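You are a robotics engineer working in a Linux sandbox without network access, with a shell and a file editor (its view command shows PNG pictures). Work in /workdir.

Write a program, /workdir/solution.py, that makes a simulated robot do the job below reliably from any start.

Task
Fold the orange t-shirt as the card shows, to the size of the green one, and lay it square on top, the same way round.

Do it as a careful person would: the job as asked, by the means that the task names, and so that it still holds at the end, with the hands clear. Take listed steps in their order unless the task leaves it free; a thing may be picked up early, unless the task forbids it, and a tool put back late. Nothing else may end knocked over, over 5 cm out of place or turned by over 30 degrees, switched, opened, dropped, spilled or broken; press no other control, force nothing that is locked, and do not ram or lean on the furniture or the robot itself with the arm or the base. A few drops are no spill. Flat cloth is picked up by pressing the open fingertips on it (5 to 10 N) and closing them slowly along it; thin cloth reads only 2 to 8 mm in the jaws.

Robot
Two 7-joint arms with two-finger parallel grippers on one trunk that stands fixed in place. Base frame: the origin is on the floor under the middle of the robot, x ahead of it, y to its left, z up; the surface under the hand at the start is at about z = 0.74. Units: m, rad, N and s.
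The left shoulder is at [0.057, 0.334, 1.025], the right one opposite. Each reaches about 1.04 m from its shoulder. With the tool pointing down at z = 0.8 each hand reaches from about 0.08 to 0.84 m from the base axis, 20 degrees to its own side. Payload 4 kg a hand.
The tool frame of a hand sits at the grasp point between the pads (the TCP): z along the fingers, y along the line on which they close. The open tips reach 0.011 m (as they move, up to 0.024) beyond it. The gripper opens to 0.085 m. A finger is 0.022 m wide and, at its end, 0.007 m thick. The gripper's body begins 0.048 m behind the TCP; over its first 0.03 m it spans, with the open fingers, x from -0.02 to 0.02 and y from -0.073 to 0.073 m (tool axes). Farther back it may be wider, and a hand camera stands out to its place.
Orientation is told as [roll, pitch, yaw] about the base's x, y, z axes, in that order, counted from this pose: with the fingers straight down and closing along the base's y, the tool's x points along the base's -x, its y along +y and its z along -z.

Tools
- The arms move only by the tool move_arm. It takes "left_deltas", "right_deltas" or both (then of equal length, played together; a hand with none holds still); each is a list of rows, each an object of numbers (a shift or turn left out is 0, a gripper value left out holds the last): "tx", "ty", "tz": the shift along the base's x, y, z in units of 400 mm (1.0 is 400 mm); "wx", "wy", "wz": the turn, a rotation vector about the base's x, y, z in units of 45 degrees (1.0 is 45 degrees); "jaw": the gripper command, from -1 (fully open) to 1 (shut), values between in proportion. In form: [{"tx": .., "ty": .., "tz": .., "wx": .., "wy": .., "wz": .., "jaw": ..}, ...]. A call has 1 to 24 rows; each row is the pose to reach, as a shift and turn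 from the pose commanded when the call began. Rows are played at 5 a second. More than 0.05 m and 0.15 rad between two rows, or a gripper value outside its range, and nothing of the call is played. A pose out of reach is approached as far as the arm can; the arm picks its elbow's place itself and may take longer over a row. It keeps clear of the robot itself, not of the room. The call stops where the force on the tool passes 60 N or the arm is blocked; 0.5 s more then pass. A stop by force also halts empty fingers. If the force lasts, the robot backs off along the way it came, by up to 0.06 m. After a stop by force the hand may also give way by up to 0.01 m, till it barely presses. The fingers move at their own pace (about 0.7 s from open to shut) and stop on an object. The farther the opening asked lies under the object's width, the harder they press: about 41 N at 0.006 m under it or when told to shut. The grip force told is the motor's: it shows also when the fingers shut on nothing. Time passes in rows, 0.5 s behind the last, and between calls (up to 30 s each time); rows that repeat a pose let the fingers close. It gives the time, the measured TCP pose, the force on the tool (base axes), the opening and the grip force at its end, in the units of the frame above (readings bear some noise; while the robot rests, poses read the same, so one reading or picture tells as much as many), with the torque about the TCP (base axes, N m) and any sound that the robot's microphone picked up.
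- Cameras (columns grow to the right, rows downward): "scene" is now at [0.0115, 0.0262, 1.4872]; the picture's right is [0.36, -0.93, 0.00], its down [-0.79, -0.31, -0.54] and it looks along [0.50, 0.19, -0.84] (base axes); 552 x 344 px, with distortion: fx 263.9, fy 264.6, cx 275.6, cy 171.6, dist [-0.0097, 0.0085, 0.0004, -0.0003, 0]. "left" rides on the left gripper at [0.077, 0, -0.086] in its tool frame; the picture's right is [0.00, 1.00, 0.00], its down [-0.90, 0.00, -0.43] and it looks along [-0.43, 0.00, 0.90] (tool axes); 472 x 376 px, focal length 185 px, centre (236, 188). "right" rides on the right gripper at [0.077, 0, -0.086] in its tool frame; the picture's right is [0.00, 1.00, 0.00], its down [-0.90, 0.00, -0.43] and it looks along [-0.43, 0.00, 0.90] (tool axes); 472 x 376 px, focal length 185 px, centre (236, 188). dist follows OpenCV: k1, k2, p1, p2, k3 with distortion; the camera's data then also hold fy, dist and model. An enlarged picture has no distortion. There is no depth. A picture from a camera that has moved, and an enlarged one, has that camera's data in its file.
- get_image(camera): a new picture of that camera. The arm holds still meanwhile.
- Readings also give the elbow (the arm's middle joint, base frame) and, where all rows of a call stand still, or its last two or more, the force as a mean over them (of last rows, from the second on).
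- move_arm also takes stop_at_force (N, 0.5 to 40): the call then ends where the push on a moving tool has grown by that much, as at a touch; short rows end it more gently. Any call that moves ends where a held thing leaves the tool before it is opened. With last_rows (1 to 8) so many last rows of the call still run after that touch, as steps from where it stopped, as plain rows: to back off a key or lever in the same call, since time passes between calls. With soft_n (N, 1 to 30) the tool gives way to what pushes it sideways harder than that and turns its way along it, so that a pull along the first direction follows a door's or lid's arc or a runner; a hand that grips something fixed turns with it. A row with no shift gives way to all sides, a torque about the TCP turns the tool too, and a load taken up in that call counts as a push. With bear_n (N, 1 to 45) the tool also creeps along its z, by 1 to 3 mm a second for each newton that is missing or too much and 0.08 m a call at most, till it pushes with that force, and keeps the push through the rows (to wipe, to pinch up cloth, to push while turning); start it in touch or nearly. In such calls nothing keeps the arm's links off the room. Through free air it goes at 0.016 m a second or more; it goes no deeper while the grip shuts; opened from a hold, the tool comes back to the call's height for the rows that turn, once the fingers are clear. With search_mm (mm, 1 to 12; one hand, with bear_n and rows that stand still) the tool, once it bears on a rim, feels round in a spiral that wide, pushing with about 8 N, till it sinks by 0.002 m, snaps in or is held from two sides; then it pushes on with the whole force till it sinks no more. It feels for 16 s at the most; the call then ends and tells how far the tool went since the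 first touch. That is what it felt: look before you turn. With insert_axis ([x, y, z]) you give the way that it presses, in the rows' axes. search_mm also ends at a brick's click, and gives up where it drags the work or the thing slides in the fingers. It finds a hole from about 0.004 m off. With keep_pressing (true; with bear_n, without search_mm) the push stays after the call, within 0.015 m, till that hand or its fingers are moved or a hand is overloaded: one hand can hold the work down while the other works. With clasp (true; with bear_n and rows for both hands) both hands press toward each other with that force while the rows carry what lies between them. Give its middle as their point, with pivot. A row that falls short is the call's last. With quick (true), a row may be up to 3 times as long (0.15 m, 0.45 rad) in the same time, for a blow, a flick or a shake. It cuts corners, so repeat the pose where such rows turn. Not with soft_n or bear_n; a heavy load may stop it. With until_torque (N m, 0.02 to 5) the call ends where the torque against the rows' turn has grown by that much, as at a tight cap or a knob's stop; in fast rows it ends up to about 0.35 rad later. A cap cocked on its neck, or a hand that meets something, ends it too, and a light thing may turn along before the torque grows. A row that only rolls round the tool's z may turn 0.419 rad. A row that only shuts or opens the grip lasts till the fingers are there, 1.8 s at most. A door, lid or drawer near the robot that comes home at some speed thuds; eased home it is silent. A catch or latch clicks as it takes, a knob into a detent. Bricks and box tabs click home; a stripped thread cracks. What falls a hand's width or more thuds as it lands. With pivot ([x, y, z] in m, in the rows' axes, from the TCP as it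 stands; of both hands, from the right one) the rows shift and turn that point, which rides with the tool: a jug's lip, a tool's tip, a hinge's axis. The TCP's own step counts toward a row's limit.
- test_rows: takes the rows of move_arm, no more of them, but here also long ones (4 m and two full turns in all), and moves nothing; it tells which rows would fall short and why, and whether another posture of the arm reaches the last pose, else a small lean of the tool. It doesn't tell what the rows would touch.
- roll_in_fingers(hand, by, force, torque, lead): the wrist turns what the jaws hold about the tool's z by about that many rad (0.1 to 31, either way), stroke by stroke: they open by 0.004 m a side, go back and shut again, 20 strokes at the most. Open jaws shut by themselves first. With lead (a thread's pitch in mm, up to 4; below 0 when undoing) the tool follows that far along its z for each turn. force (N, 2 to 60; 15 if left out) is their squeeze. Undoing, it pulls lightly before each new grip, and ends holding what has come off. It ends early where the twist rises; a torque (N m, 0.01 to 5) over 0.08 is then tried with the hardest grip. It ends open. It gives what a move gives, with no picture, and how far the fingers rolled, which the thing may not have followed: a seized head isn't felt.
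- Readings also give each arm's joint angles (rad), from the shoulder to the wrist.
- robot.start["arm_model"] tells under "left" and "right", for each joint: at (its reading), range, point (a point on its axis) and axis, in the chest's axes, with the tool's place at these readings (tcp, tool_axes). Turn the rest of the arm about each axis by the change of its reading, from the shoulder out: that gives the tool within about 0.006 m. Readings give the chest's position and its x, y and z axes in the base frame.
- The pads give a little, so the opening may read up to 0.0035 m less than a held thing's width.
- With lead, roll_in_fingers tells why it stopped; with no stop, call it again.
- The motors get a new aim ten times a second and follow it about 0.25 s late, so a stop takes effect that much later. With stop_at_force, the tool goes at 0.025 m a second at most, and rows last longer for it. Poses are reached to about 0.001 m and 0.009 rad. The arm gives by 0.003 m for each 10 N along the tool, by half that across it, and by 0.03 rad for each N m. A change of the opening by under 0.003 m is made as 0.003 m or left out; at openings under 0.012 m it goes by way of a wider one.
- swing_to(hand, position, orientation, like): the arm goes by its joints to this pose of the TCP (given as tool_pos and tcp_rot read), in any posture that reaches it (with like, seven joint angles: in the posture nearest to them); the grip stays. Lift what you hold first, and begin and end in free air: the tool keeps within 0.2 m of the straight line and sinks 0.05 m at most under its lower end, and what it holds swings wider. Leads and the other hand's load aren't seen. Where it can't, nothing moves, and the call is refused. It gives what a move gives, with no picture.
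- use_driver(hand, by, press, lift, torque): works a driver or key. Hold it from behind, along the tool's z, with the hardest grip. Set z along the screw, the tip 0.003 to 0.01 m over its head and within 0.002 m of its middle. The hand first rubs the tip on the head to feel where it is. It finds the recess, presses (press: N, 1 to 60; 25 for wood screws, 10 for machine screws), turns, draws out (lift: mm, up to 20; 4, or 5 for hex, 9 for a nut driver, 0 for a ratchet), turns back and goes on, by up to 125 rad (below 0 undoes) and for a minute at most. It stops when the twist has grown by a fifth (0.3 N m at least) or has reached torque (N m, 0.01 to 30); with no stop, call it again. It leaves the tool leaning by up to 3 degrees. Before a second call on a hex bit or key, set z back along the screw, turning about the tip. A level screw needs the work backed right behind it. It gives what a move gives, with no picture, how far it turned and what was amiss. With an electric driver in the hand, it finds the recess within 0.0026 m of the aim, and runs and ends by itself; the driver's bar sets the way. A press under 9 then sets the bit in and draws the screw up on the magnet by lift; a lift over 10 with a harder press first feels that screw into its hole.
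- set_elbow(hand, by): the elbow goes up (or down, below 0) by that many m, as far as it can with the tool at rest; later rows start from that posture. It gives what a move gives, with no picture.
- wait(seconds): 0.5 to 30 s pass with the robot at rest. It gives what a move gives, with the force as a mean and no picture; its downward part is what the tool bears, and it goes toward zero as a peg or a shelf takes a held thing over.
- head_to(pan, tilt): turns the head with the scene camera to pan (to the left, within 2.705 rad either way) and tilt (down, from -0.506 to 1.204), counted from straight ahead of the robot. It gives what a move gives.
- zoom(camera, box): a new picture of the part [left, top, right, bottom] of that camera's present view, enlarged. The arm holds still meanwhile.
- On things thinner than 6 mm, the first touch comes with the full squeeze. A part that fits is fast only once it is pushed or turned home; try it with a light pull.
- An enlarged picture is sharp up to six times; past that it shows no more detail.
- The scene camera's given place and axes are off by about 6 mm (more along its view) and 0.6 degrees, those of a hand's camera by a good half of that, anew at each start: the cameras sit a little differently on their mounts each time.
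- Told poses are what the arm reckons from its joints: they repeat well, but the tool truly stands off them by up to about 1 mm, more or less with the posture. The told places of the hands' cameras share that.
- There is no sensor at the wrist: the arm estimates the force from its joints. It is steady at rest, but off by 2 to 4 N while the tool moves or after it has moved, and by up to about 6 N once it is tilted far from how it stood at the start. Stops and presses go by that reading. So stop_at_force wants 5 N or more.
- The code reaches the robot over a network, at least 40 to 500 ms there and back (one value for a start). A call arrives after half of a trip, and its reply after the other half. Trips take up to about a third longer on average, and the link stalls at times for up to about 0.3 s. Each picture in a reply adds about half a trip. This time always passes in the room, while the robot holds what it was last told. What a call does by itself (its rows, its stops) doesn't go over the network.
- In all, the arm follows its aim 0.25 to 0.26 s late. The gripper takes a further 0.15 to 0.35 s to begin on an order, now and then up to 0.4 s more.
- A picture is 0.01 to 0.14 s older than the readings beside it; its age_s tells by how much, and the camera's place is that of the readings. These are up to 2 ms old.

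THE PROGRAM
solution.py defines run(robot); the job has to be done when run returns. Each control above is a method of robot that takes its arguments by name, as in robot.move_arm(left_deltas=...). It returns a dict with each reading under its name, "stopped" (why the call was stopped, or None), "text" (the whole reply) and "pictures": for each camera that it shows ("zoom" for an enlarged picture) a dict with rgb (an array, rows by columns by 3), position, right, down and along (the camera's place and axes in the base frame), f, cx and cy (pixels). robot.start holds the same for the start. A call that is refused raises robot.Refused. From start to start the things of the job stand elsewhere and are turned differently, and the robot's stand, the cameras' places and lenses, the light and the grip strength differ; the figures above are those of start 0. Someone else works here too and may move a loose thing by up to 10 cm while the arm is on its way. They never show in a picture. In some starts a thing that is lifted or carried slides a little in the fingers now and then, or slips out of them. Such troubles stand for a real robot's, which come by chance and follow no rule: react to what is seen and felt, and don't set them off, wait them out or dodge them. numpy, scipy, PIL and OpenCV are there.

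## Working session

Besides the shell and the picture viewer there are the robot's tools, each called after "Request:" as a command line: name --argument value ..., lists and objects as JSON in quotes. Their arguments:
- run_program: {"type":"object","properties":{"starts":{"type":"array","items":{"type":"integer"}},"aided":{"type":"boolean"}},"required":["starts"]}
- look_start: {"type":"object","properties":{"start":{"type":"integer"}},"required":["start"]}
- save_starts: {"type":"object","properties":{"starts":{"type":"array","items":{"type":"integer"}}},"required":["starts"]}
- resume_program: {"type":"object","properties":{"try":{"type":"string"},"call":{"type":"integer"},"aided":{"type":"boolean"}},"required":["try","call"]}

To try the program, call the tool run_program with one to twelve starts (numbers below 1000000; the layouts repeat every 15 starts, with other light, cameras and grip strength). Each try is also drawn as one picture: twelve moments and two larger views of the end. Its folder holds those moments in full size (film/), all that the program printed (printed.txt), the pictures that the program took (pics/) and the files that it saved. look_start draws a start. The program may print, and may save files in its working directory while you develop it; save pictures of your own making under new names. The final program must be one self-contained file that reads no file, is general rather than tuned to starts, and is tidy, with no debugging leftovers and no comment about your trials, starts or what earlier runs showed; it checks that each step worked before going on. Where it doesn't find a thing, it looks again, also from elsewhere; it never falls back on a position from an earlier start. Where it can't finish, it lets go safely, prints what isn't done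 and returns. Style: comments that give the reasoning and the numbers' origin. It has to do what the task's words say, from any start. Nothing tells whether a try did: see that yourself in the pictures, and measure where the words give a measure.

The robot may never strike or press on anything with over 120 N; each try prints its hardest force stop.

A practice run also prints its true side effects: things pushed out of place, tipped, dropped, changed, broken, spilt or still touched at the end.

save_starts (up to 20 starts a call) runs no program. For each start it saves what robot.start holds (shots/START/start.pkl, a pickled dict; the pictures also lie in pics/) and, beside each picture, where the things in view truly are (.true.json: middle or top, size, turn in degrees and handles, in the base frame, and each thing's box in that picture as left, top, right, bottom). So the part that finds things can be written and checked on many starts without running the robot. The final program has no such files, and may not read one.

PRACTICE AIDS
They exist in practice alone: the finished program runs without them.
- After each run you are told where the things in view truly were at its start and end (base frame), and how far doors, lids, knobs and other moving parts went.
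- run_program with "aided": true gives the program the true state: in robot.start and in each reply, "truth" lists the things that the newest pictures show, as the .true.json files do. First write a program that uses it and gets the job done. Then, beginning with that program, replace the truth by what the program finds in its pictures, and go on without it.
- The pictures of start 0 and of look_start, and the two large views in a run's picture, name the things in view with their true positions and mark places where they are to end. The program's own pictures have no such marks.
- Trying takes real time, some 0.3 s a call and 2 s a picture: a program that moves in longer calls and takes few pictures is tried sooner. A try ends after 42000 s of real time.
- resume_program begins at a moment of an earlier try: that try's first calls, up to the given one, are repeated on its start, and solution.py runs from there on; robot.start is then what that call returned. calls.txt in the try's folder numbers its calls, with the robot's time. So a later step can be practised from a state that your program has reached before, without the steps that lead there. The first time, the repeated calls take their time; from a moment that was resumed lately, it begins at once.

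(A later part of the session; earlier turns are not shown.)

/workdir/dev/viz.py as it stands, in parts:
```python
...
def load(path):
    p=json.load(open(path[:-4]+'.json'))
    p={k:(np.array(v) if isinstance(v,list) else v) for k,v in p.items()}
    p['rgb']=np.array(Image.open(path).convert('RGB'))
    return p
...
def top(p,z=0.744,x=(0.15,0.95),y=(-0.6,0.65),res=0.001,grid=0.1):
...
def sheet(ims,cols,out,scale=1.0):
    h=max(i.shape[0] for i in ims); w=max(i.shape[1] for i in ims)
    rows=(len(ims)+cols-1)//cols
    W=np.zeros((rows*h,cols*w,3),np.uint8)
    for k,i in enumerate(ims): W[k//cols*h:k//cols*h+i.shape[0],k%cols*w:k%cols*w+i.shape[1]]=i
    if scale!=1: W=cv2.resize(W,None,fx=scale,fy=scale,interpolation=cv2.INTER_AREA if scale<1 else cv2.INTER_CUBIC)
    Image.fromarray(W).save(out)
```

View /tmp/a.png

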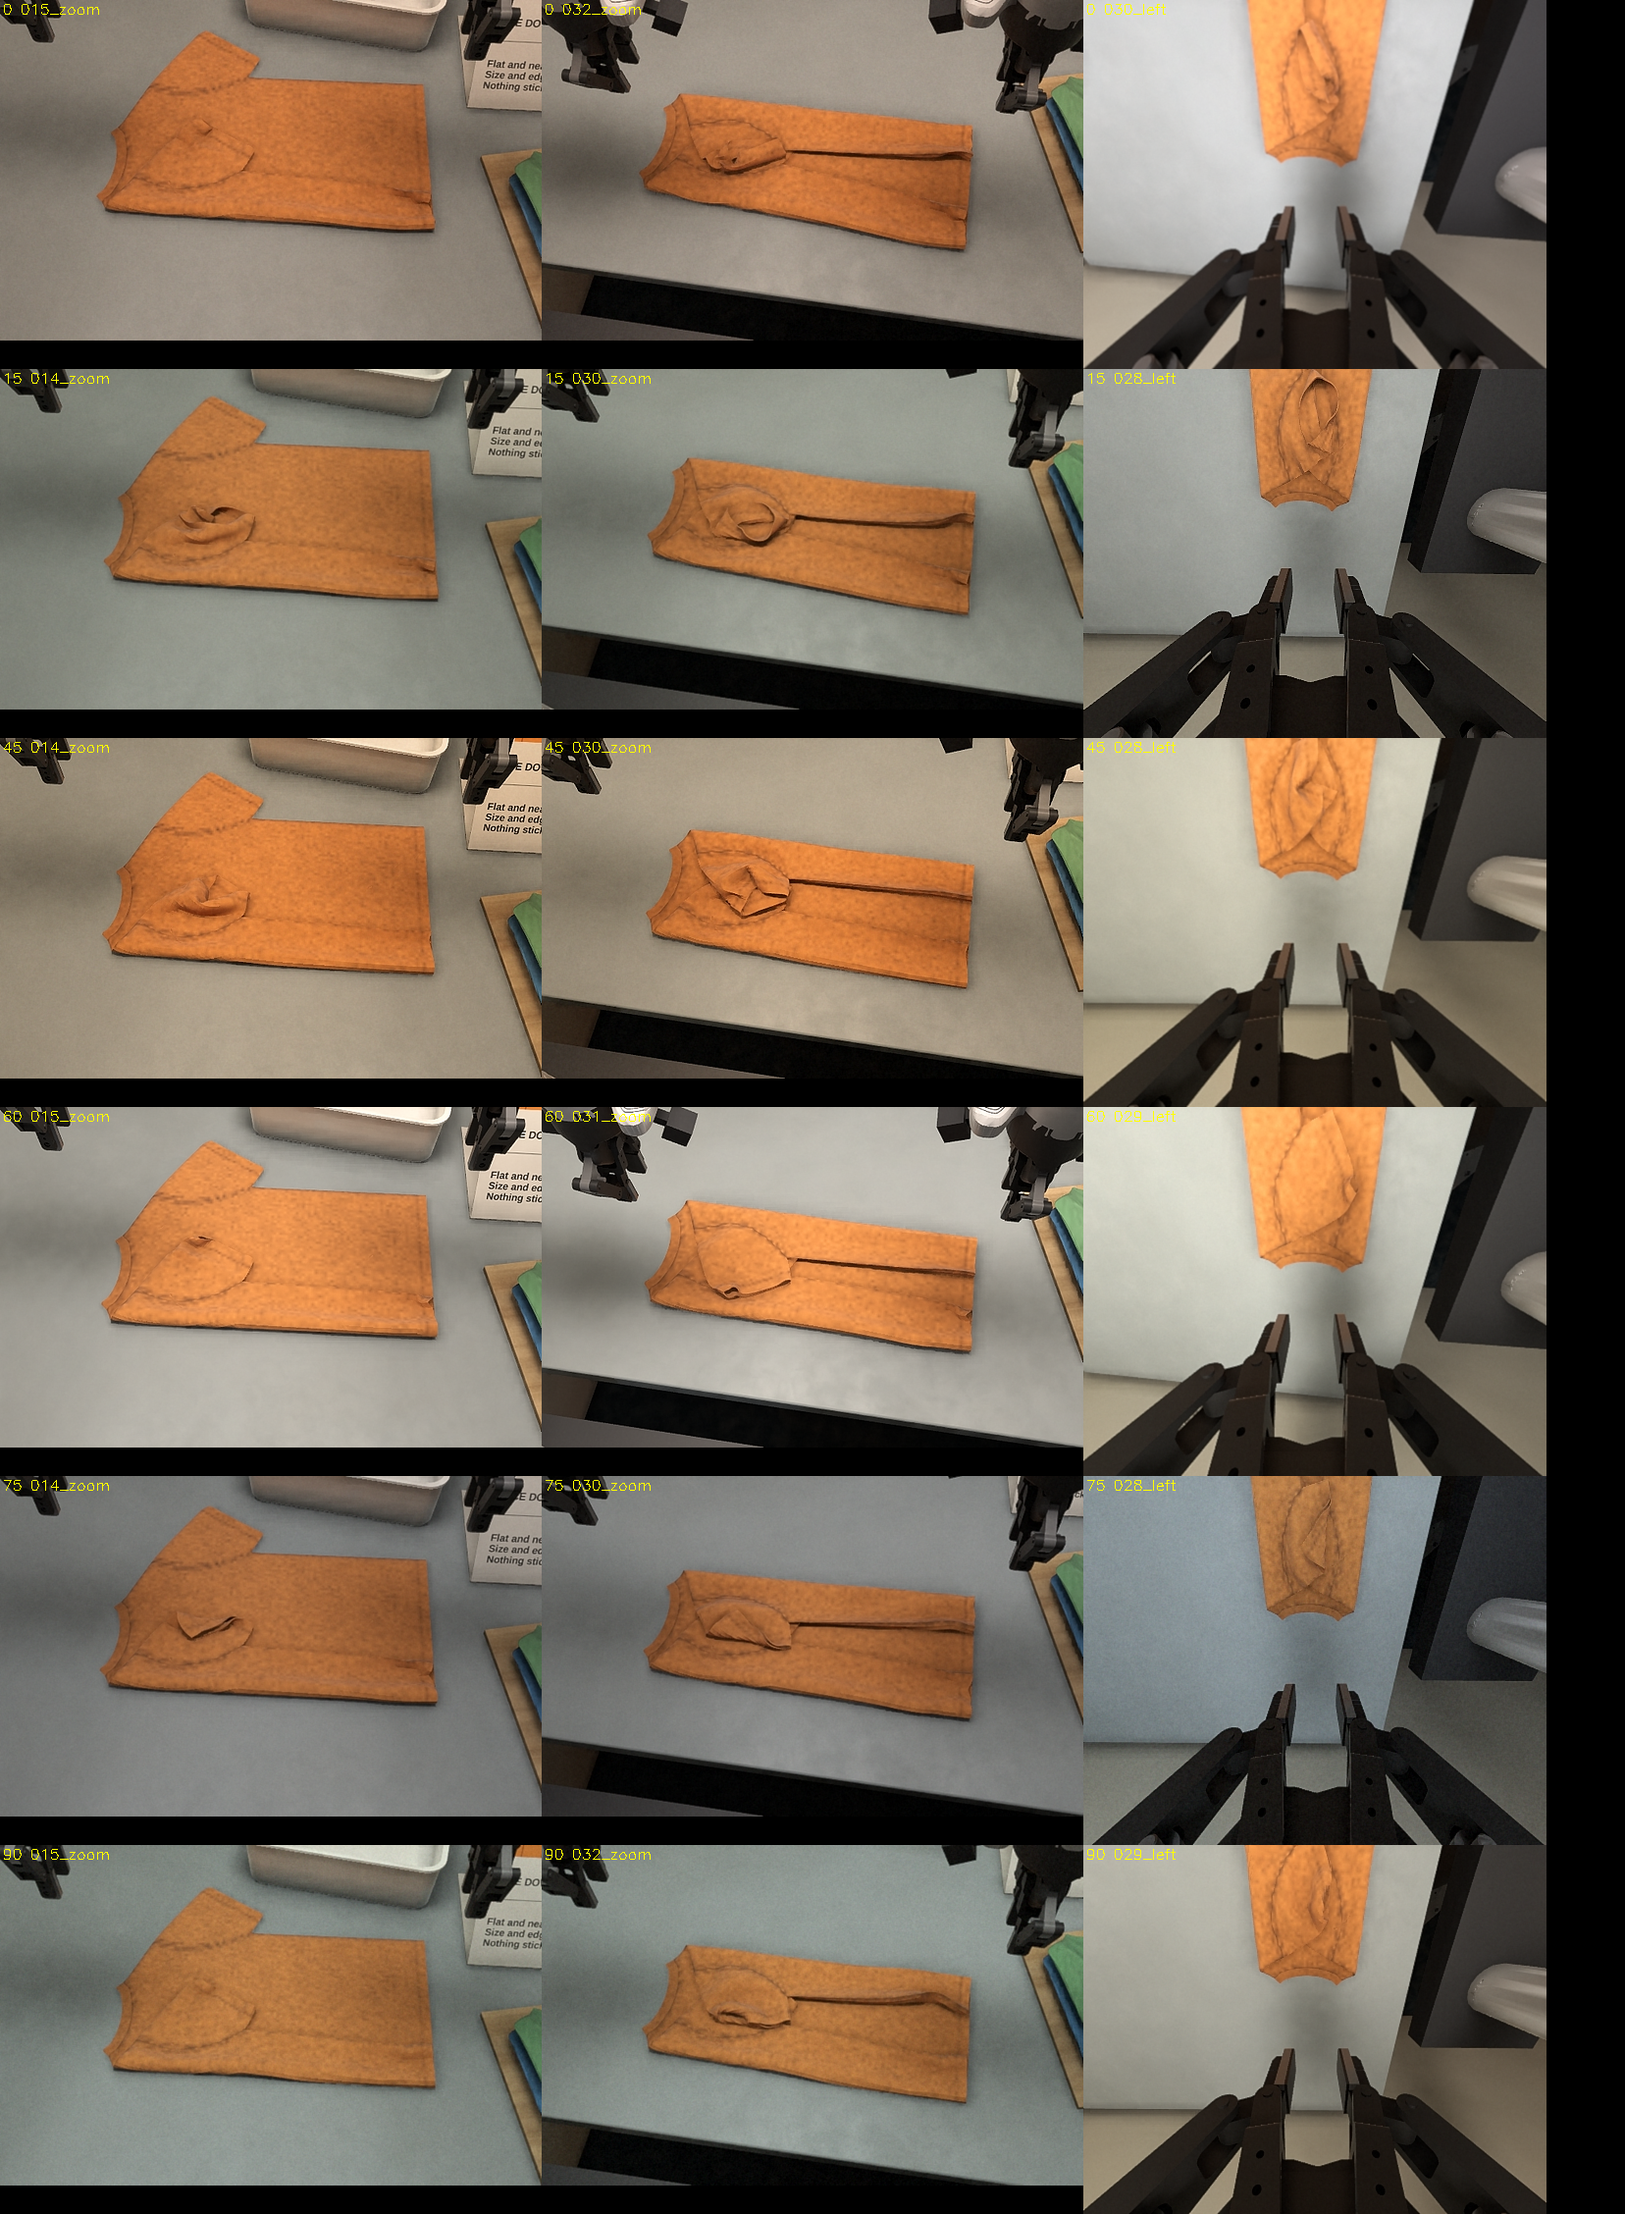

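```bash
cd /workdir/runs; for s in 30 2 6; do grep -v '^      T' 006_start$s/log.txt | cut -c1-260| sed -n 2,5p; done; python3 -c "
import pickle
for i in (30,2,6,3):
    s=pickle.load(open(f'../shots/{i}/start.pkl','rb')); print(i,s['left_joint angles'],s['right_joint angles'],s['left_tcp_rot'],s['right_tcp_rot'])"; for s in 3 8; do grep -v '^      T' 006_start$s/log.txt | sed -E 's/err \[[^]]*\] F \[[^]]*\] w [0-9.]+ [0-9.]+//' | tr '\n' ' ' | sed 's/ \[\([0-9]*\)\] /\n\1 /g; s/  */ /g' | cut -c1-200; done
```

```text
   !! 2 ['left hand out of reach, approached as far as the arm can: row 10 (row 10: joint 6, 7 at its end (1 is at the shoulder); short by 0.011 m and 0.052 rad)']
[2] down       t=4.2 wall=11
      l [0.357, 0.24, 0.845] err [0.0, 0.0, 0.0] F [1.1, 0.2, 0.5] w 0.03 0.0 q [1.1, 1.5, 2.2, 2.2, -1.1, 2.0, -3.1]
      r [0.43, -0.11, 0.839] err [0.0, 0.0, 0.0] F [4.9, 0.3, 0.3] w 0.0305 0.1 q [0.3, 0.5, -0.3, 1.8, 0.2, 0.8, 1.3]
   !! 2 ['left hand out of reach, approached as far as the arm can: row 10 (row 10: the arm would meet the other arm; short by 0.008 m and 0.07 rad)', 'right hand out of reach, approached as far as the arm can: row 10 (row 10: the arm would meet the other arm;
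[2] down       t=3.8 wall=10
      l [0.435, 0.408, 0.916] err [0.0, 0.0, 0.0] F [-1.2, 0.1, 0.8] w 0.0296 0.0 q [0.7, 0.8, 1.6, 1.9, -0.8, 1.3, -3.1]
      r [0.392, 0.038, 0.902] err [0.0, 0.0, 0.0] F [-0.3, 1.0, -0.3] w 0.03 0.1 q [0.8, 0.6, -0.1, 1.5, 0.1, 1.1, 1.3]
   !! 2 ['left hand out of reach, approached as far as the arm can: row 11 (row 11: the arm would meet the other arm; short by 0.007 m and 0.035 rad)']
[2] down       t=4.3 wall=12
      l [0.335, 0.338, 0.874] err [0.0, 0.0, 0.0] F [-1.1, -0.3, 0.3] w 0.0299 0.0 q [1.0, 1.3, 2.2, 2.3, -0.9, 1.7, -3.1]
      r [0.399, -0.011, 0.872] err [0.0, 0.0, 0.0] F [0.9, 0.1, -0.6] w 0.0304 0.0 q [0.9, 0.5, 0.2, 1.7, -0.1, 1.0, 1.3]
30 [0.6, 0.621, 1.075, 1.485, -0.55, 1.363, -2.63] [0.087, 0.611, -0.586, 1.328, 0.335, 1.3, 2.461] [0.0, 0.0, -0.002] [0.0, 0.0, -0.002]
2 [0.609, 0.316, 1.082, 1.648, -0.286, 1.351, -2.627] [0.412, 0.473, -0.316, 1.388, 0.148, 1.302, 2.407] [0.0, -0.002, 0.002] [0.0, -0.002, 0.0]
6 [0.026, 0.602, 0.726, 1.326, -0.394, 1.358, -2.447] [0.738, 0.351, -0.04, 1.571, 0.014, 1.22, 2.361] [0.0, 0.0, -0.002] [0.0, 0.0, -0.002]
3 [-0.799, 0.52, -1.388, 1.532, 0.511, 1.513, 2.548] [0.347, 0.468, -0.379, 1.449, 0.176, 1.255, 2.4] [0.0, 0.0, 0.0] [0.002, -0.002, 0.001]
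{'dry': 0.05}
2 down t=5.0 wall=12 l [0.405, 0.329, 0.793] q [-0.5, 0.6, -0.7, 2.1, 0.6, 0.6, 1.1] r [0.291, 0.021, 0.793] q [1.0, 0.6, -0.0, 1.9, 0.0, 0.6, 0.5]
3 pinch t=7.7 wall=20 l [0.418, 0.327, 0.793] q [-0.5, 0.6, -0.7, 2.1, 0.6, 0.6, 1.1] r [0.304, 0.02, 0.793] q [0.9, 0.6, -0.0, 1.9, 0.0, 0.7, 0.5]
4 over t=11.3 wall=32 l [0.49, 0.321, 0.807] q [-0.2, 1.0, -0.6, 1.2, 0.4, 1.6, 1.3] r [0.539, -0.004, 0.803] q [0.4, 1.3, -0.1, 0.4, -0.2, 1.9, 1.0] !! 5 ['right hand out of reach, approached as far 
5 open t=13.2 wall=37 l [0.52, 0.318, 0.819] q [-0.2, 1.1, -0.6, 1.1, 0.4, 1.7, 1.3] r [0.558, -0.006, 0.811] q [0.4, 1.4, -0.1, 0.1, -0.2, 2.0, 1.0] !! 6 ['right hand out of reach, approached as far 
6 look1 t=14.1 wall=41 l [0.521, 0.317, 0.845] q [-0.2, 1.0, -0.6, 1.0, 0.4, 1.7, 1.3] r [0.557, -0.007, 0.823] q [0.4, 1.4, -0.4, 0.1, 0.1, 2.1, 0.9]
7 on t=17.0 wall=52 l [0.476, 0.272, 0.796] q [-0.3, 0.7, -0.7, 1.9, 0.6, 0.8, 1.0] r [0.447, -0.017, 0.797] q [0.5, 0.7, -0.3, 1.6, 0.2, 0.8, 0.6]
8 slid t=20.5 wall=65 l [0.33, 0.265, 0.796] q [-0.3, 0.5, -0.7, 2.3, 0.6, 0.5, 0.7] r [0.331, -0.025, 0.796] q [0.6, 0.6, -0.3, 1.9, 0.3, 0.7, 0.5]
10 down t=24.6 wall=77 l [0.547, 0.315, 0.793] q [-0.4, 0.8, -0.7, 1.7, 0.6, 0.9, 1.0] r [0.629, -0.003, 0.793] q [0.4, 1.1, -0.3, 0.9, 0.3, 1.2, 0.9]
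11 pinch t=27.2 wall=85 l [0.535, 0.315, 0.794] q [-0.4, 0.8, -0.7, 1.7, 0.6, 0.9, 1.0] r [0.616, -0.002, 0.793] q [0.4, 1.0, -0.3, 0.9, 0.3, 1.2, 0.9]
12 over t=31.2 wall=101 l [0.461, 0.315, 0.807] q [0.6, 0.5, 0.7, 2.5, 0.8, -0.4, 0.7] r [0.379, -0.003, 0.803] q [1.3, 0.6, 0.2, 2.1, 1.1, 0.4, -0.6] !! 13 ['left hand out of reach, approached as far
13 open t=32.7 wall=105 l [0.455, 0.314, 0.814] q [0.4, 0.4, 0.5, 2.5, 0.6, -0.3, 0.9] r [0.37, -0.003, 0.811] q [1.3, 0.6, 0.2, 2.1, 1.0, 0.4, -0.5]
14 look2 t=36.1 wall=115 l [0.401, 0.336, 0.98] q [-0.7, 0.2, -0.7, 1.8, 0.1, 1.2, 1.4] r [0.399, -0.115, 0.98] q [0.1, 0.3, -0.6, 1.7, 0.2, 1.2, 0.8]
15 on t=38.6 wall=123 l [0.399, 0.285, 0.795] q [-0.2, 0.5, -0.4, 2.1, 0.4, 0.6, 0.3] r [0.4, -0.07, 0.796] q [0.4, 0.6, -0.4, 1.9, 0.4, 0.7, 0.6]
16 slid t=43.0 wall=139 l [0.64, 0.08, 0.796] q [0.1, 1.1, -0.8, 1.0, 0.7, 1.3, 1.6] r [0.285, 0.08, 0.796] q [1.1, 0.6, 0.0, 1.8, -0.0, 0.7, -1.0]
18 look3 t=49.9 wall=164 l [0.49, 0.239, 0.981] q [-0.3, 0.5, -0.8, 1.5, 0.3, 1.3, 1.1] r [0.49, -0.08, 0.98] q [0.4, 0.5, -0.1, 1.4, 0.1, 1.3, 1.0]
19 down t=52.5 wall=172 l [0.671, 0.145, 0.797] q [-0.2, 1.1, -0.7, 1.1, 0.4, 1.0, 1.2] r [0.671, 0.015, 0.797] q [0.3, 1.1, -0.2, 0.9, -0.1, 1.0, 1.3]
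20 pinch t=55.3 wall=181 l [0.658, 0.145, 0.799] q [-0.2, 1.1, -0.8, 1.2, 0.3, 1.0, 1.2] r [0.658, 0.015, 0.798] q [0.3, 1.0, -0.2, 1.0, -0.1, 1.0, 1.3]
21 over t=60.4 wall=199 l [0.282, 0.146, 0.817] q [0.0, 0.3, -0.6, 2.5, 0.3, 0.2, 0.6] r [0.282, 0.015, 0.818] q [1.1, 0.4, 0.1, 2.4, 0.1, -0.1, 0.4]
22 open t=64.8 wall=213 l [0.242, 0.145, 0.858] q [-0.5, 0.6, -1.7, 2.5, 1.0, 0.7, -0.3] r [0.241, 0.015, 0.858] q [1.5, 0.2, 0.4, 2.4, 0.1, 0.1, 0.4]
23 look4 t=66.9 wall=219 l [0.41, 0.24, 0.939] q [-0.7, 0.8, -1.6, 1.9, 0.8, 1.4, 0.4] r [0.41, -0.081, 0.94] q [0.8, 0.4, 0.3, 1.7, -0.1, 1.1, 1.1]
24 down t=68.7 wall=224 l [0.447, 0.148, 0.803] q [-0.6, 1.3, -1.5, 1.8, 1.0, 1.1, 0.5] r [0.447, 0.013, 0.802] q [0.5, 0.7, 0.1, 1.7, -0.6, 0.8, 1.5]
25 pinch t=71.4 wall=232 l [0.43, 0.148, 0.802] q [-0.6, 1.2, -1.4, 1.9, 1.0, 1.1, 0.4] r [0.428, 0.012, 0.803] q [0.5, 0.7, 0.0, 1.7, -0.6, 0.8, 1.5]
26 hang t=75.2 wall=245 l [0.3, 0.148, 1.102] q [-0.9, 0.7, -2.2, 1.8, 0.5, 1.5, 0.3] r [0.3, 0.012, 1.101] q [0.8, 0.0, 0.0, 1.6, -0.3, 1.2, 0.9]
27 carried t=80.4 wall=262 l [0.563, -0.186, 1.091] q [0.7, 0.8, -0.9, 0.8, 1.1, 1.5, -0.2] r [0.625, -0.306, 1.091] q [-0.0, 0.5, 0.4, 1.2, -0.8, 1.5, 2.5]
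28 laid t=84.8 wall=277 l [0.358, -0.29, 0.864] q [0.7, 1.0, -1.0, 1.3, 1.0, 1.0, -0.7] r [0.42, -0.411, 0.863] q [-0.1, 0.6, 0.5, 1.8, -0.5, 1.2, 2.8]
29 open t=87.4 wall=284 l [0.335, -0.302, 0.913] q [0.7, 1.0, -1.0, 1.2, 1.0, 1.1, -0.6] r [0.396, -0.424, 0.913] q [-0.1, 0.5, 0.5, 1.8, -0.4, 1.3, 2.8]
30 end t=90.9 wall=293 l [0.451, 0.151, 1.0] q [-0.4, 0.8, -1.5, 1.5, 0.8, 1.6, 0.4] r [0.475, -0.387, 1.062] q [0.3, 0.3, 0.6, 1.4, -0.2, 1.5, 1.9] 
{'dry': 0.05}
2 down t=5.3 wall=14 l [0.295, 0.211, 0.793] q [0.1, 0.4, -0.5, 2.4, 0.5, 0.4, 0.5] r [0.392, -0.103, 0.793] q [0.4, 0.6, -0.3, 2.0, 0.2, 0.6, 0.8]
3 pinch t=8.1 wall=23 l [0.309, 0.213, 0.793] q [0.0, 0.4, -0.5, 2.4, 0.5, 0.4, 0.6] r [0.406, -0.102, 0.793] q [0.4, 0.6, -0.3, 1.9, 0.2, 0.7, 0.8]
4 over t=11.7 wall=36 l [0.545, 0.222, 0.803] q [-0.0, 1.2, -0.5, 0.9, 0.3, 1.7, 1.1] r [0.478, -0.099, 0.808] q [0.2, 1.0, -0.3, 1.1, 0.1, 1.6, 1.1]
5 open t=14.1 wall=42 l [0.585, 0.225, 0.844] q [0.0, 1.2, -0.5, 0.6, 0.3, 1.9, 1.2] r [0.517, -0.096, 0.847] q [0.3, 1.1, -0.3, 0.8, 0.1, 1.8, 1.1]
6 look1 t=17.2 wall=51 l [0.519, 0.334, 0.979] q [-0.4, 0.5, -0.7, 1.5, 0.3, 1.3, 1.3] r [0.541, -0.116, 0.98] q [0.2, 0.6, -0.3, 1.2, 0.2, 1.4, 1.1]
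7 on t=20.4 wall=65 l [0.454, 0.241, 0.796] q [-0.2, 0.6, -0.5, 2.0, 0.5, 0.7, 0.9] r [0.467, -0.049, 0.796] q [0.4, 0.7, -0.3, 1.6, 0.3, 0.8, 0.8]
8 slid t=23.8 wall=77 l [0.33, 0.244, 0.796] q [-0.1, 0.4, -0.5, 2.3, 0.5, 0.5, 0.7] r [0.33, -0.046, 0.796] q [0.6, 0.6, -0.3, 2.0, 0.2, 0.6, 0.5]
10 down t=28.1 wall=92 l [0.629, 0.222, 0.793] q [-0.1, 0.9, -0.5, 1.3, 0.5, 1.1, 1.1] r [0.548, -0.096, 0.792] q [0.3, 0.8, -0.3, 1.5, 0.2, 0.9, 0.9]
11 pinch t=30.9 wall=100 l [0.617, 0.222, 0.793] q [-0.1, 0.9, -0.5, 1.3, 0.5, 1.0, 1.0] r [0.534, -0.096, 0.794] q [0.3, 0.8, -0.3, 1.5, 0.2, 0.9, 0.9]
12 over t=35.1 wall=118 l [0.379, 0.223, 0.803] q [0.4, 0.4, -0.2, 2.5, 1.7, 0.3, -0.7] r [0.461, -0.096, 0.807] q [1.2, 0.6, 0.6, 2.2, 0.7, 0.0, 0.1]
13 open t=40.2 wall=137 l [0.339, 0.222, 0.843] q [-0.3, 0.8, -1.6, 2.5, 1.4, 1.2, -0.6] r [0.422, -0.095, 0.848] q [1.4, 0.4, 0.6, 2.3, 0.7, 0.2, 0.1]
14 look2 t=42.6 wall=144 l [0.4, 0.335, 0.98] q [-0.9, 1.0, -2.0, 1.8, 0.9, 1.8, 0.4] r [0.4, -0.116, 0.98] q [0.7, 0.3, 0.2, 1.7, -0.0, 1.2, 1.1]
15 on t=45.2 wall=153 l [0.4, 0.289, 0.796] q [-0.7, 1.2, -1.6, 2.1, 1.3, 1.4, 0.2] r [0.4, -0.066, 0.795] q [0.8, 0.6, 0.2, 1.9, -0.2, 0.7, 0.3]
16 slid t=49.8 wall=174 l [0.285, 0.081, 0.796] q [0.1, 0.8, -1.2, 2.2, 1.0, 0.9, -1.9] r [0.64, 0.08, 0.797] q [0.6, 1.2, -0.1, 0.6, 0.1, 1.3, 1.7]
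18 look3 t=55.4 wall=197 l [0.49, 0.24, 0.98] q [-0.5, 1.0, -1.8, 1.5, 1.0, 1.7, 0.5] r [0.49, -0.08, 0.979] q [0.5, 0.5, 0.0, 1.4, -0.0, 1.3, 1.1]
19 down t=58.1 wall=205 l [0.671, 0.146, 0.798] q [-0.3, 1.5, -1.6, 1.1, 1.2, 1.4, 0.8] r [0.672, 0.015, 0.797] q [0.3, 1.1, -0.1, 0.9, -0.2, 1.1, 1.3]
20 pinch t=60.9 wall=214 l [0.658, 0.145, 0.798] q [-0.4, 1.5, -1.6, 1.2, 1.2, 1.4, 0.8] r [0.658, 0.015, 0.799] q [0.3, 1.0, -0.1, 1.0, -0.2, 1.0, 1.3]
21 over t=66.2 wall=234 l [0.282, 0.145, 0.817] q [-0.4, 1.0, -1.6, 2.5, 1.4, 1.0, -0.5] r [0.281, 0.015, 0.817] q [1.1, 0.4, 0.1, 2.4, -0.1, -0.1, 0.6]
22 open t=68.6 wall=242 l [0.242, 0.145, 0.859] q [-0.4, 0.9, -1.8, 2.5, 1.1, 1.0, -0.5] r [0.242, 0.016, 0.858] q [1.5, 0.2, 0.4, 2.4, -0.1, 0.1, 0.5]
23 look4 t=70.8 wall=247 l [0.41, 0.24, 0.94] q [-0.6, 1.0, -1.8, 1.9, 1.0, 1.6, 0.2] r [0.41, -0.08, 0.94] q [0.9, 0.4, 0.4, 1.7, -0.2, 1.1, 1.1]
24 down t=72.8 wall=252 l [0.447, 0.148, 0.802] q [-0.6, 1.4, -1.6, 1.8, 1.1, 1.3, 0.3] r [0.447, 0.013, 0.802] q [0.6, 0.7, 0.2, 1.6, -0.7, 0.9, 1.6]
25 pinch t=75.6 wall=261 l [0.429, 0.148, 0.802] q [-0.6, 1.4, -1.6, 1.9, 1.1, 1.3, 0.3] r [0.429, 0.012, 0.802] q [0.6, 0.7, 0.1, 1.7, -0.7, 0.8, 1.6]
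26 hang t=79.7 wall=276 l [0.3, 0.148, 1.102] q [-0.8, 0.8, -2.3, 1.8, 0.6, 1.6, 0.1] r [0.3, 0.012, 1.102] q [0.9, 0.0, 0.2, 1.6, -0.3, 1.2, 0.9]
27 carried t=84.9 wall=295 l [0.588, -0.275, 1.091] q [0.8, 1.0, -1.1, 0.5, 1.3, 1.4, 0.2] r [0.62, -0.407, 1.09] q [-0.1, 0.5, 0.6, 1.2, -0.8, 1.5, 2.5]
28 laid t=89.4 wall=313 l [0.364, -0.326, 0.863] q [0.7, 1.2, -1.3, 1.1, 1.2, 1.2, -0.3] r [0.394, -0.459, 0.863] q [-0.1, 0.6, 0.7, 1.8, -0.6, 1.2, 2.9]
29 open t=92.0 wall=320 l [0.339, -0.332, 0.913] q [0.7, 1.1, -1.3, 1.0, 1.1, 1.2, -0.4] r [0.37, -0.465, 0.914] q [-0.2, 0.4, 0.7, 1.8, -0.5, 1.3, 2.8]
30 end t=95.9 wall=329 l [0.45, 0.151, 1.0] q [-0.3, 0.9, -1.7, 1.5, 0.9, 1.7, 0.3] r [0.473, -0.451, 1.061] q [0.2, 0.3, 0.7, 1.4, -0.2, 1.5, 2.1] 
```

View /workdir/runs/006_start8/film.png

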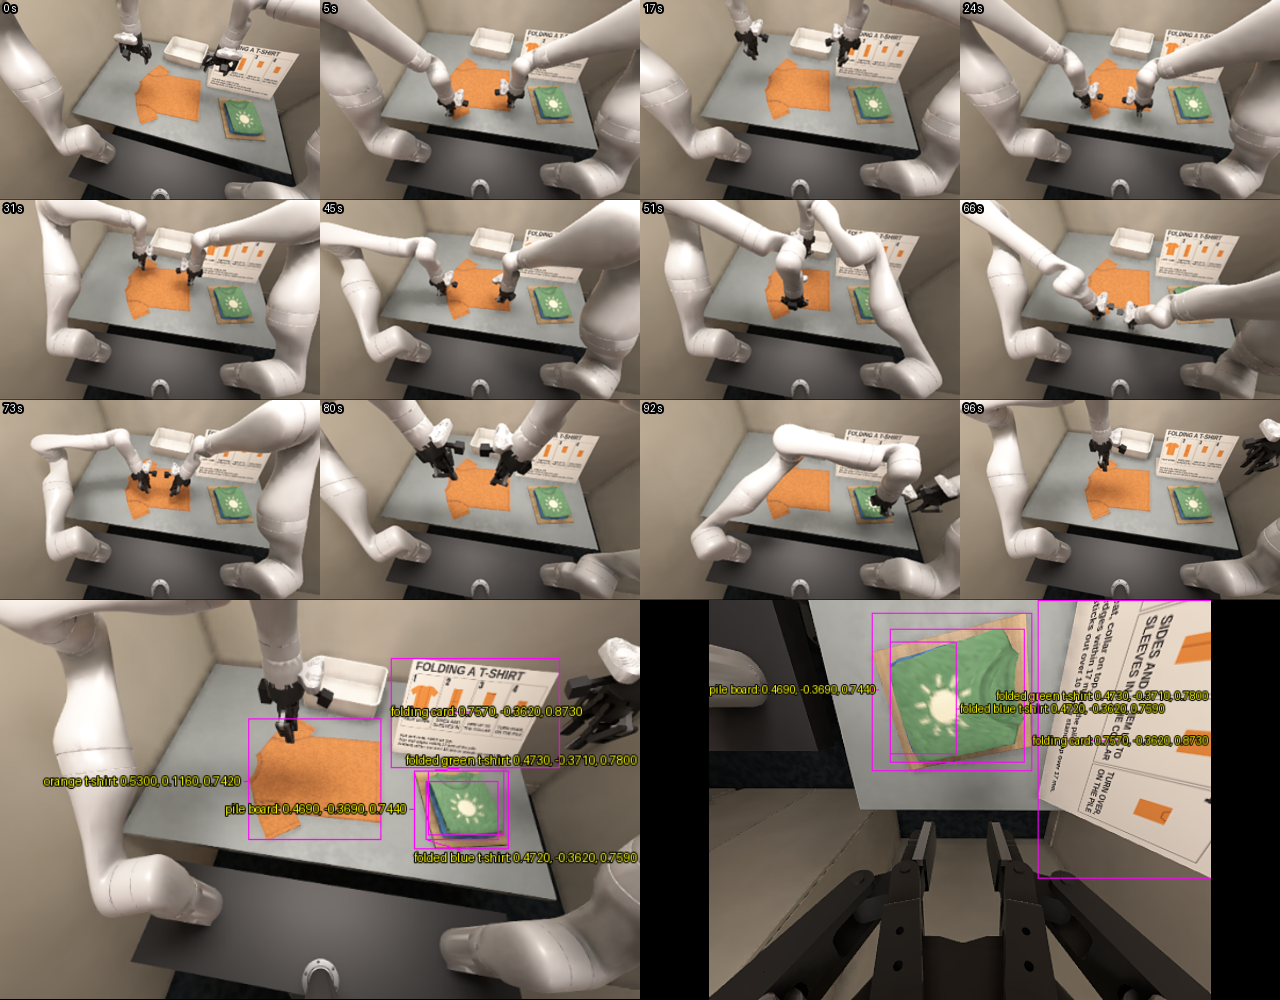

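```bash
cd /workdir/dev; python3 - <<'EOF'
import pickle,glob
for d in sorted(glob.glob('../shots/*'),key=lambda x:int(x.split('/')[-1])):
    s=pickle.load(open(d+'/start.pkl','rb'))
    l,r=s['left_joint angles'],s['right_joint angles']
    if l[6]<0 or r[6]<0 or l[5]<0 or r[5]<0 or l[1]<0 or r[1]<0: print(d,l,r)
EOF
cat > meas.py <<'EOF'
from viz import *
def omask(rgb):
    f=rgb.astype(np.float32)+1
    return ((f[...,0]-f[...,2])/(f.sum(-1))>0.22)&(f[...,0]>f[...,1]*1.2)&(f[...,0]>60)
def pics(run,s,cam): return [f for f in sorted(glob.glob(f'../runs/{run}_start{s}/pics/*_{cam}.png')) if not os.path.basename(f).startswith('000')]
if __name__=='__main__':
    ims=[]
    for s in (0,15,45,60,75,90):
        out=''
        for cam in ('left','right'):
            p=load(pics('006',s,cam)[3]); im=top(p,z=0.747,x=(0.27,0.55),y=(-0.16,0.36),grid=0); ims.append(im)
            m=omask(im); ys=np.arange(0.36,-0.16,-0.001)
            for y in ((0.30,0.27,0.23,0.18,0.13) if cam=='left' else (0.08,0.03,-0.02,-0.07,-0.11)):
                r=np.nonzero(m[:,np.argmin(abs(ys-y))])[0]
                out+=' %.2f:[%d %d]%d'%(y,550-r.max(),550-r.min(),r.max()-r.min()) if len(r) else ' -'
        print(s,out)
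    sheet(ims[6:8],2,'/tmp/a.png',1.5)
EOF
python3 meas.py; grep T ../runs/006_start60/log.txt
```

```text
../shots/2 [0.609, 0.316, 1.082, 1.648, -0.286, 1.351, -2.627] [0.412, 0.473, -0.316, 1.388, 0.148, 1.302, 2.407]
../shots/4 [0.546, 0.41, 1.054, 1.511, -0.356, 1.428, -2.62] [0.468, 0.473, -0.234, 1.396, 0.11, 1.286, 2.433]
../shots/6 [0.026, 0.602, 0.726, 1.326, -0.394, 1.358, -2.447] [0.738, 0.351, -0.04, 1.571, 0.014, 1.22, 2.361]
../shots/7 [0.77, 0.473, 1.307, 1.597, -0.463, 1.429, -2.564] [0.009, 0.574, -0.691, 1.265, 0.356, 1.422, 2.473]
../shots/11 [0.082, 0.319, 0.571, 1.487, -0.173, 1.386, -2.644] [0.688, 0.318, -0.096, 1.504, 0.03, 1.319, 2.354]
../shots/13 [0.6, 0.456, 1.157, 1.494, -0.419, 1.461, -2.578] [0.251, 0.37, -0.424, 1.323, 0.15, 1.48, 2.477]
../shots/30 [0.6, 0.621, 1.075, 1.485, -0.55, 1.363, -2.63] [0.087, 0.611, -0.586, 1.328, 0.335, 1.3, 2.461]
../shots/90 [2.334, -0.775, 1.374, 1.541, 0.768, 1.73, 2.257] [0.166, 0.621, -0.531, 1.246, 0.304, 1.349, 2.461]
../shots/105 [0.503, 0.529, 0.904, 1.421, -0.415, 1.391, -2.733] [-0.016, 0.553, -0.627, 1.389, 0.326, 1.302, 2.517]
../shots/165 [0.639, 0.515, 1.187, 1.412, -0.475, 1.527, -2.618] [0.326, 0.422, -0.398, 1.33, 0.159, 1.419, 2.429]
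0  0.30:[335 489]154 0.27:[332 489]157 0.23:[328 490]162 0.18:[327 489]162 0.13:[323 489]166 - 0.03:[317 494]177 -0.02:[313 495]182 -0.07:[311 494]183 -0.11:[310 495]185
15  0.30:[335 494]159 0.27:[331 495]164 0.23:[327 495]168 0.18:[324 493]169 0.13:[321 492]171 0.08:[317 488]171 0.03:[314 487]173 -0.02:[313 488]175 -0.07:[312 491]179 -0.11:[311 492]181
45  0.30:[322 498]176 0.27:[322 499]177 0.23:[318 500]182 0.18:[317 499]182 0.13:[315 481]166 0.08:[316 499]183 0.03:[316 499]183 -0.02:[314 500]186 -0.07:[313 499]186 -0.11:[313 499]186
60  0.30:[325 498]173 0.27:[324 498]174 0.23:[323 497]174 0.18:[323 497]174 0.13:[323 497]174 0.08:[459 488]29 0.03:[315 488]173 -0.02:[313 487]174 -0.07:[313 487]174 -0.11:[314 487]173
75  0.30:[331 490]159 0.27:[329 491]162 0.23:[328 492]164 0.18:[328 493]165 0.13:[327 412]85 0.08:[324 500]176 0.03:[323 503]180 -0.02:[321 505]184 -0.07:[321 506]185 -0.11:[321 484]163
90  0.30:[328 497]169 0.27:[326 500]174 0.23:[323 501]178 0.18:[322 501]179 0.13:[320 500]180 0.08:[374 514]140 0.03:[325 515]190 -0.02:[323 516]193 -0.07:[323 515]192 -0.11:[321 514]193
      T [[0.715, -0.101, 0.742], [0.383, -0.129, 0.743], [0.268, 0.21, 0.741], [0.771, 0.252, 0.743]] neck [0.512, 0.318, 0.742] top 0.747 c [0.529, 0.116, 0.742]
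      T [[0.711, -0.101, 0.742], [0.407, -0.123, 0.743], [0.296, 0.211, 0.74], [0.767, 0.252, 0.742]] neck [0.508, 0.317, 0.742] top 0.754 c [0.526, 0.116, 0.742]
      T [[0.712, -0.101, 0.742], [0.502, -0.116, 0.756], [0.545, 0.232, 0.752], [0.766, 0.252, 0.742]] neck [0.506, 0.316, 0.742] top 0.766 c [0.559, 0.117, 0.744]
      T [[0.712, -0.101, 0.742], [0.516, -0.114, 0.755], [0.565, 0.227, 0.761], [0.766, 0.252, 0.742]] neck [0.506, 0.316, 0.742] top 0.765 c [0.559, 0.117, 0.744]
      T [[0.712, -0.101, 0.742], [0.516, -0.114, 0.755], [0.565, 0.227, 0.761], [0.766, 0.252, 0.742]] neck [0.506, 0.316, 0.742] top 0.765 c [0.559, 0.117, 0.744]
      T [[0.712, -0.101, 0.742], [0.515, -0.114, 0.755], [0.566, 0.227, 0.761], [0.766, 0.252, 0.742]] neck [0.506, 0.315, 0.742] top 0.765 c [0.559, 0.117, 0.744]
      T [[0.571, -0.117, 0.742], [0.368, -0.112, 0.755], [0.454, 0.222, 0.76], [0.655, 0.231, 0.742]] neck [0.401, 0.316, 0.742] top 0.764 c [0.436, 0.114, 0.744]
      T [[0.571, -0.116, 0.742], [0.368, -0.113, 0.755], [0.453, 0.222, 0.76], [0.653, 0.231, 0.741]] neck [0.4, 0.316, 0.742] top 0.764 c [0.435, 0.114, 0.744]
      T [[0.551, -0.116, 0.741], [0.373, -0.113, 0.755], [0.461, 0.222, 0.759], [0.628, 0.231, 0.74]] neck [0.407, 0.315, 0.742] top 0.763 c [0.44, 0.114, 0.744]
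      T [[0.451, -0.119, 0.754], [0.371, -0.113, 0.755], [0.44, 0.22, 0.757], [0.374, 0.23, 0.749]] neck [0.41, 0.314, 0.742] top 0.766 c [0.407, 0.112, 0.747]
      T [[0.429, -0.117, 0.759], [0.371, -0.113, 0.755], [0.442, 0.22, 0.757], [0.36, 0.225, 0.763]] neck [0.41, 0.314, 0.742] top 0.769 c [0.407, 0.112, 0.747]
      T [[0.429, -0.117, 0.759], [0.371, -0.113, 0.755], [0.442, 0.22, 0.757], [0.353, 0.224, 0.761]] neck [0.41, 0.314, 0.742] top 0.765 c [0.407, 0.112, 0.747]
```

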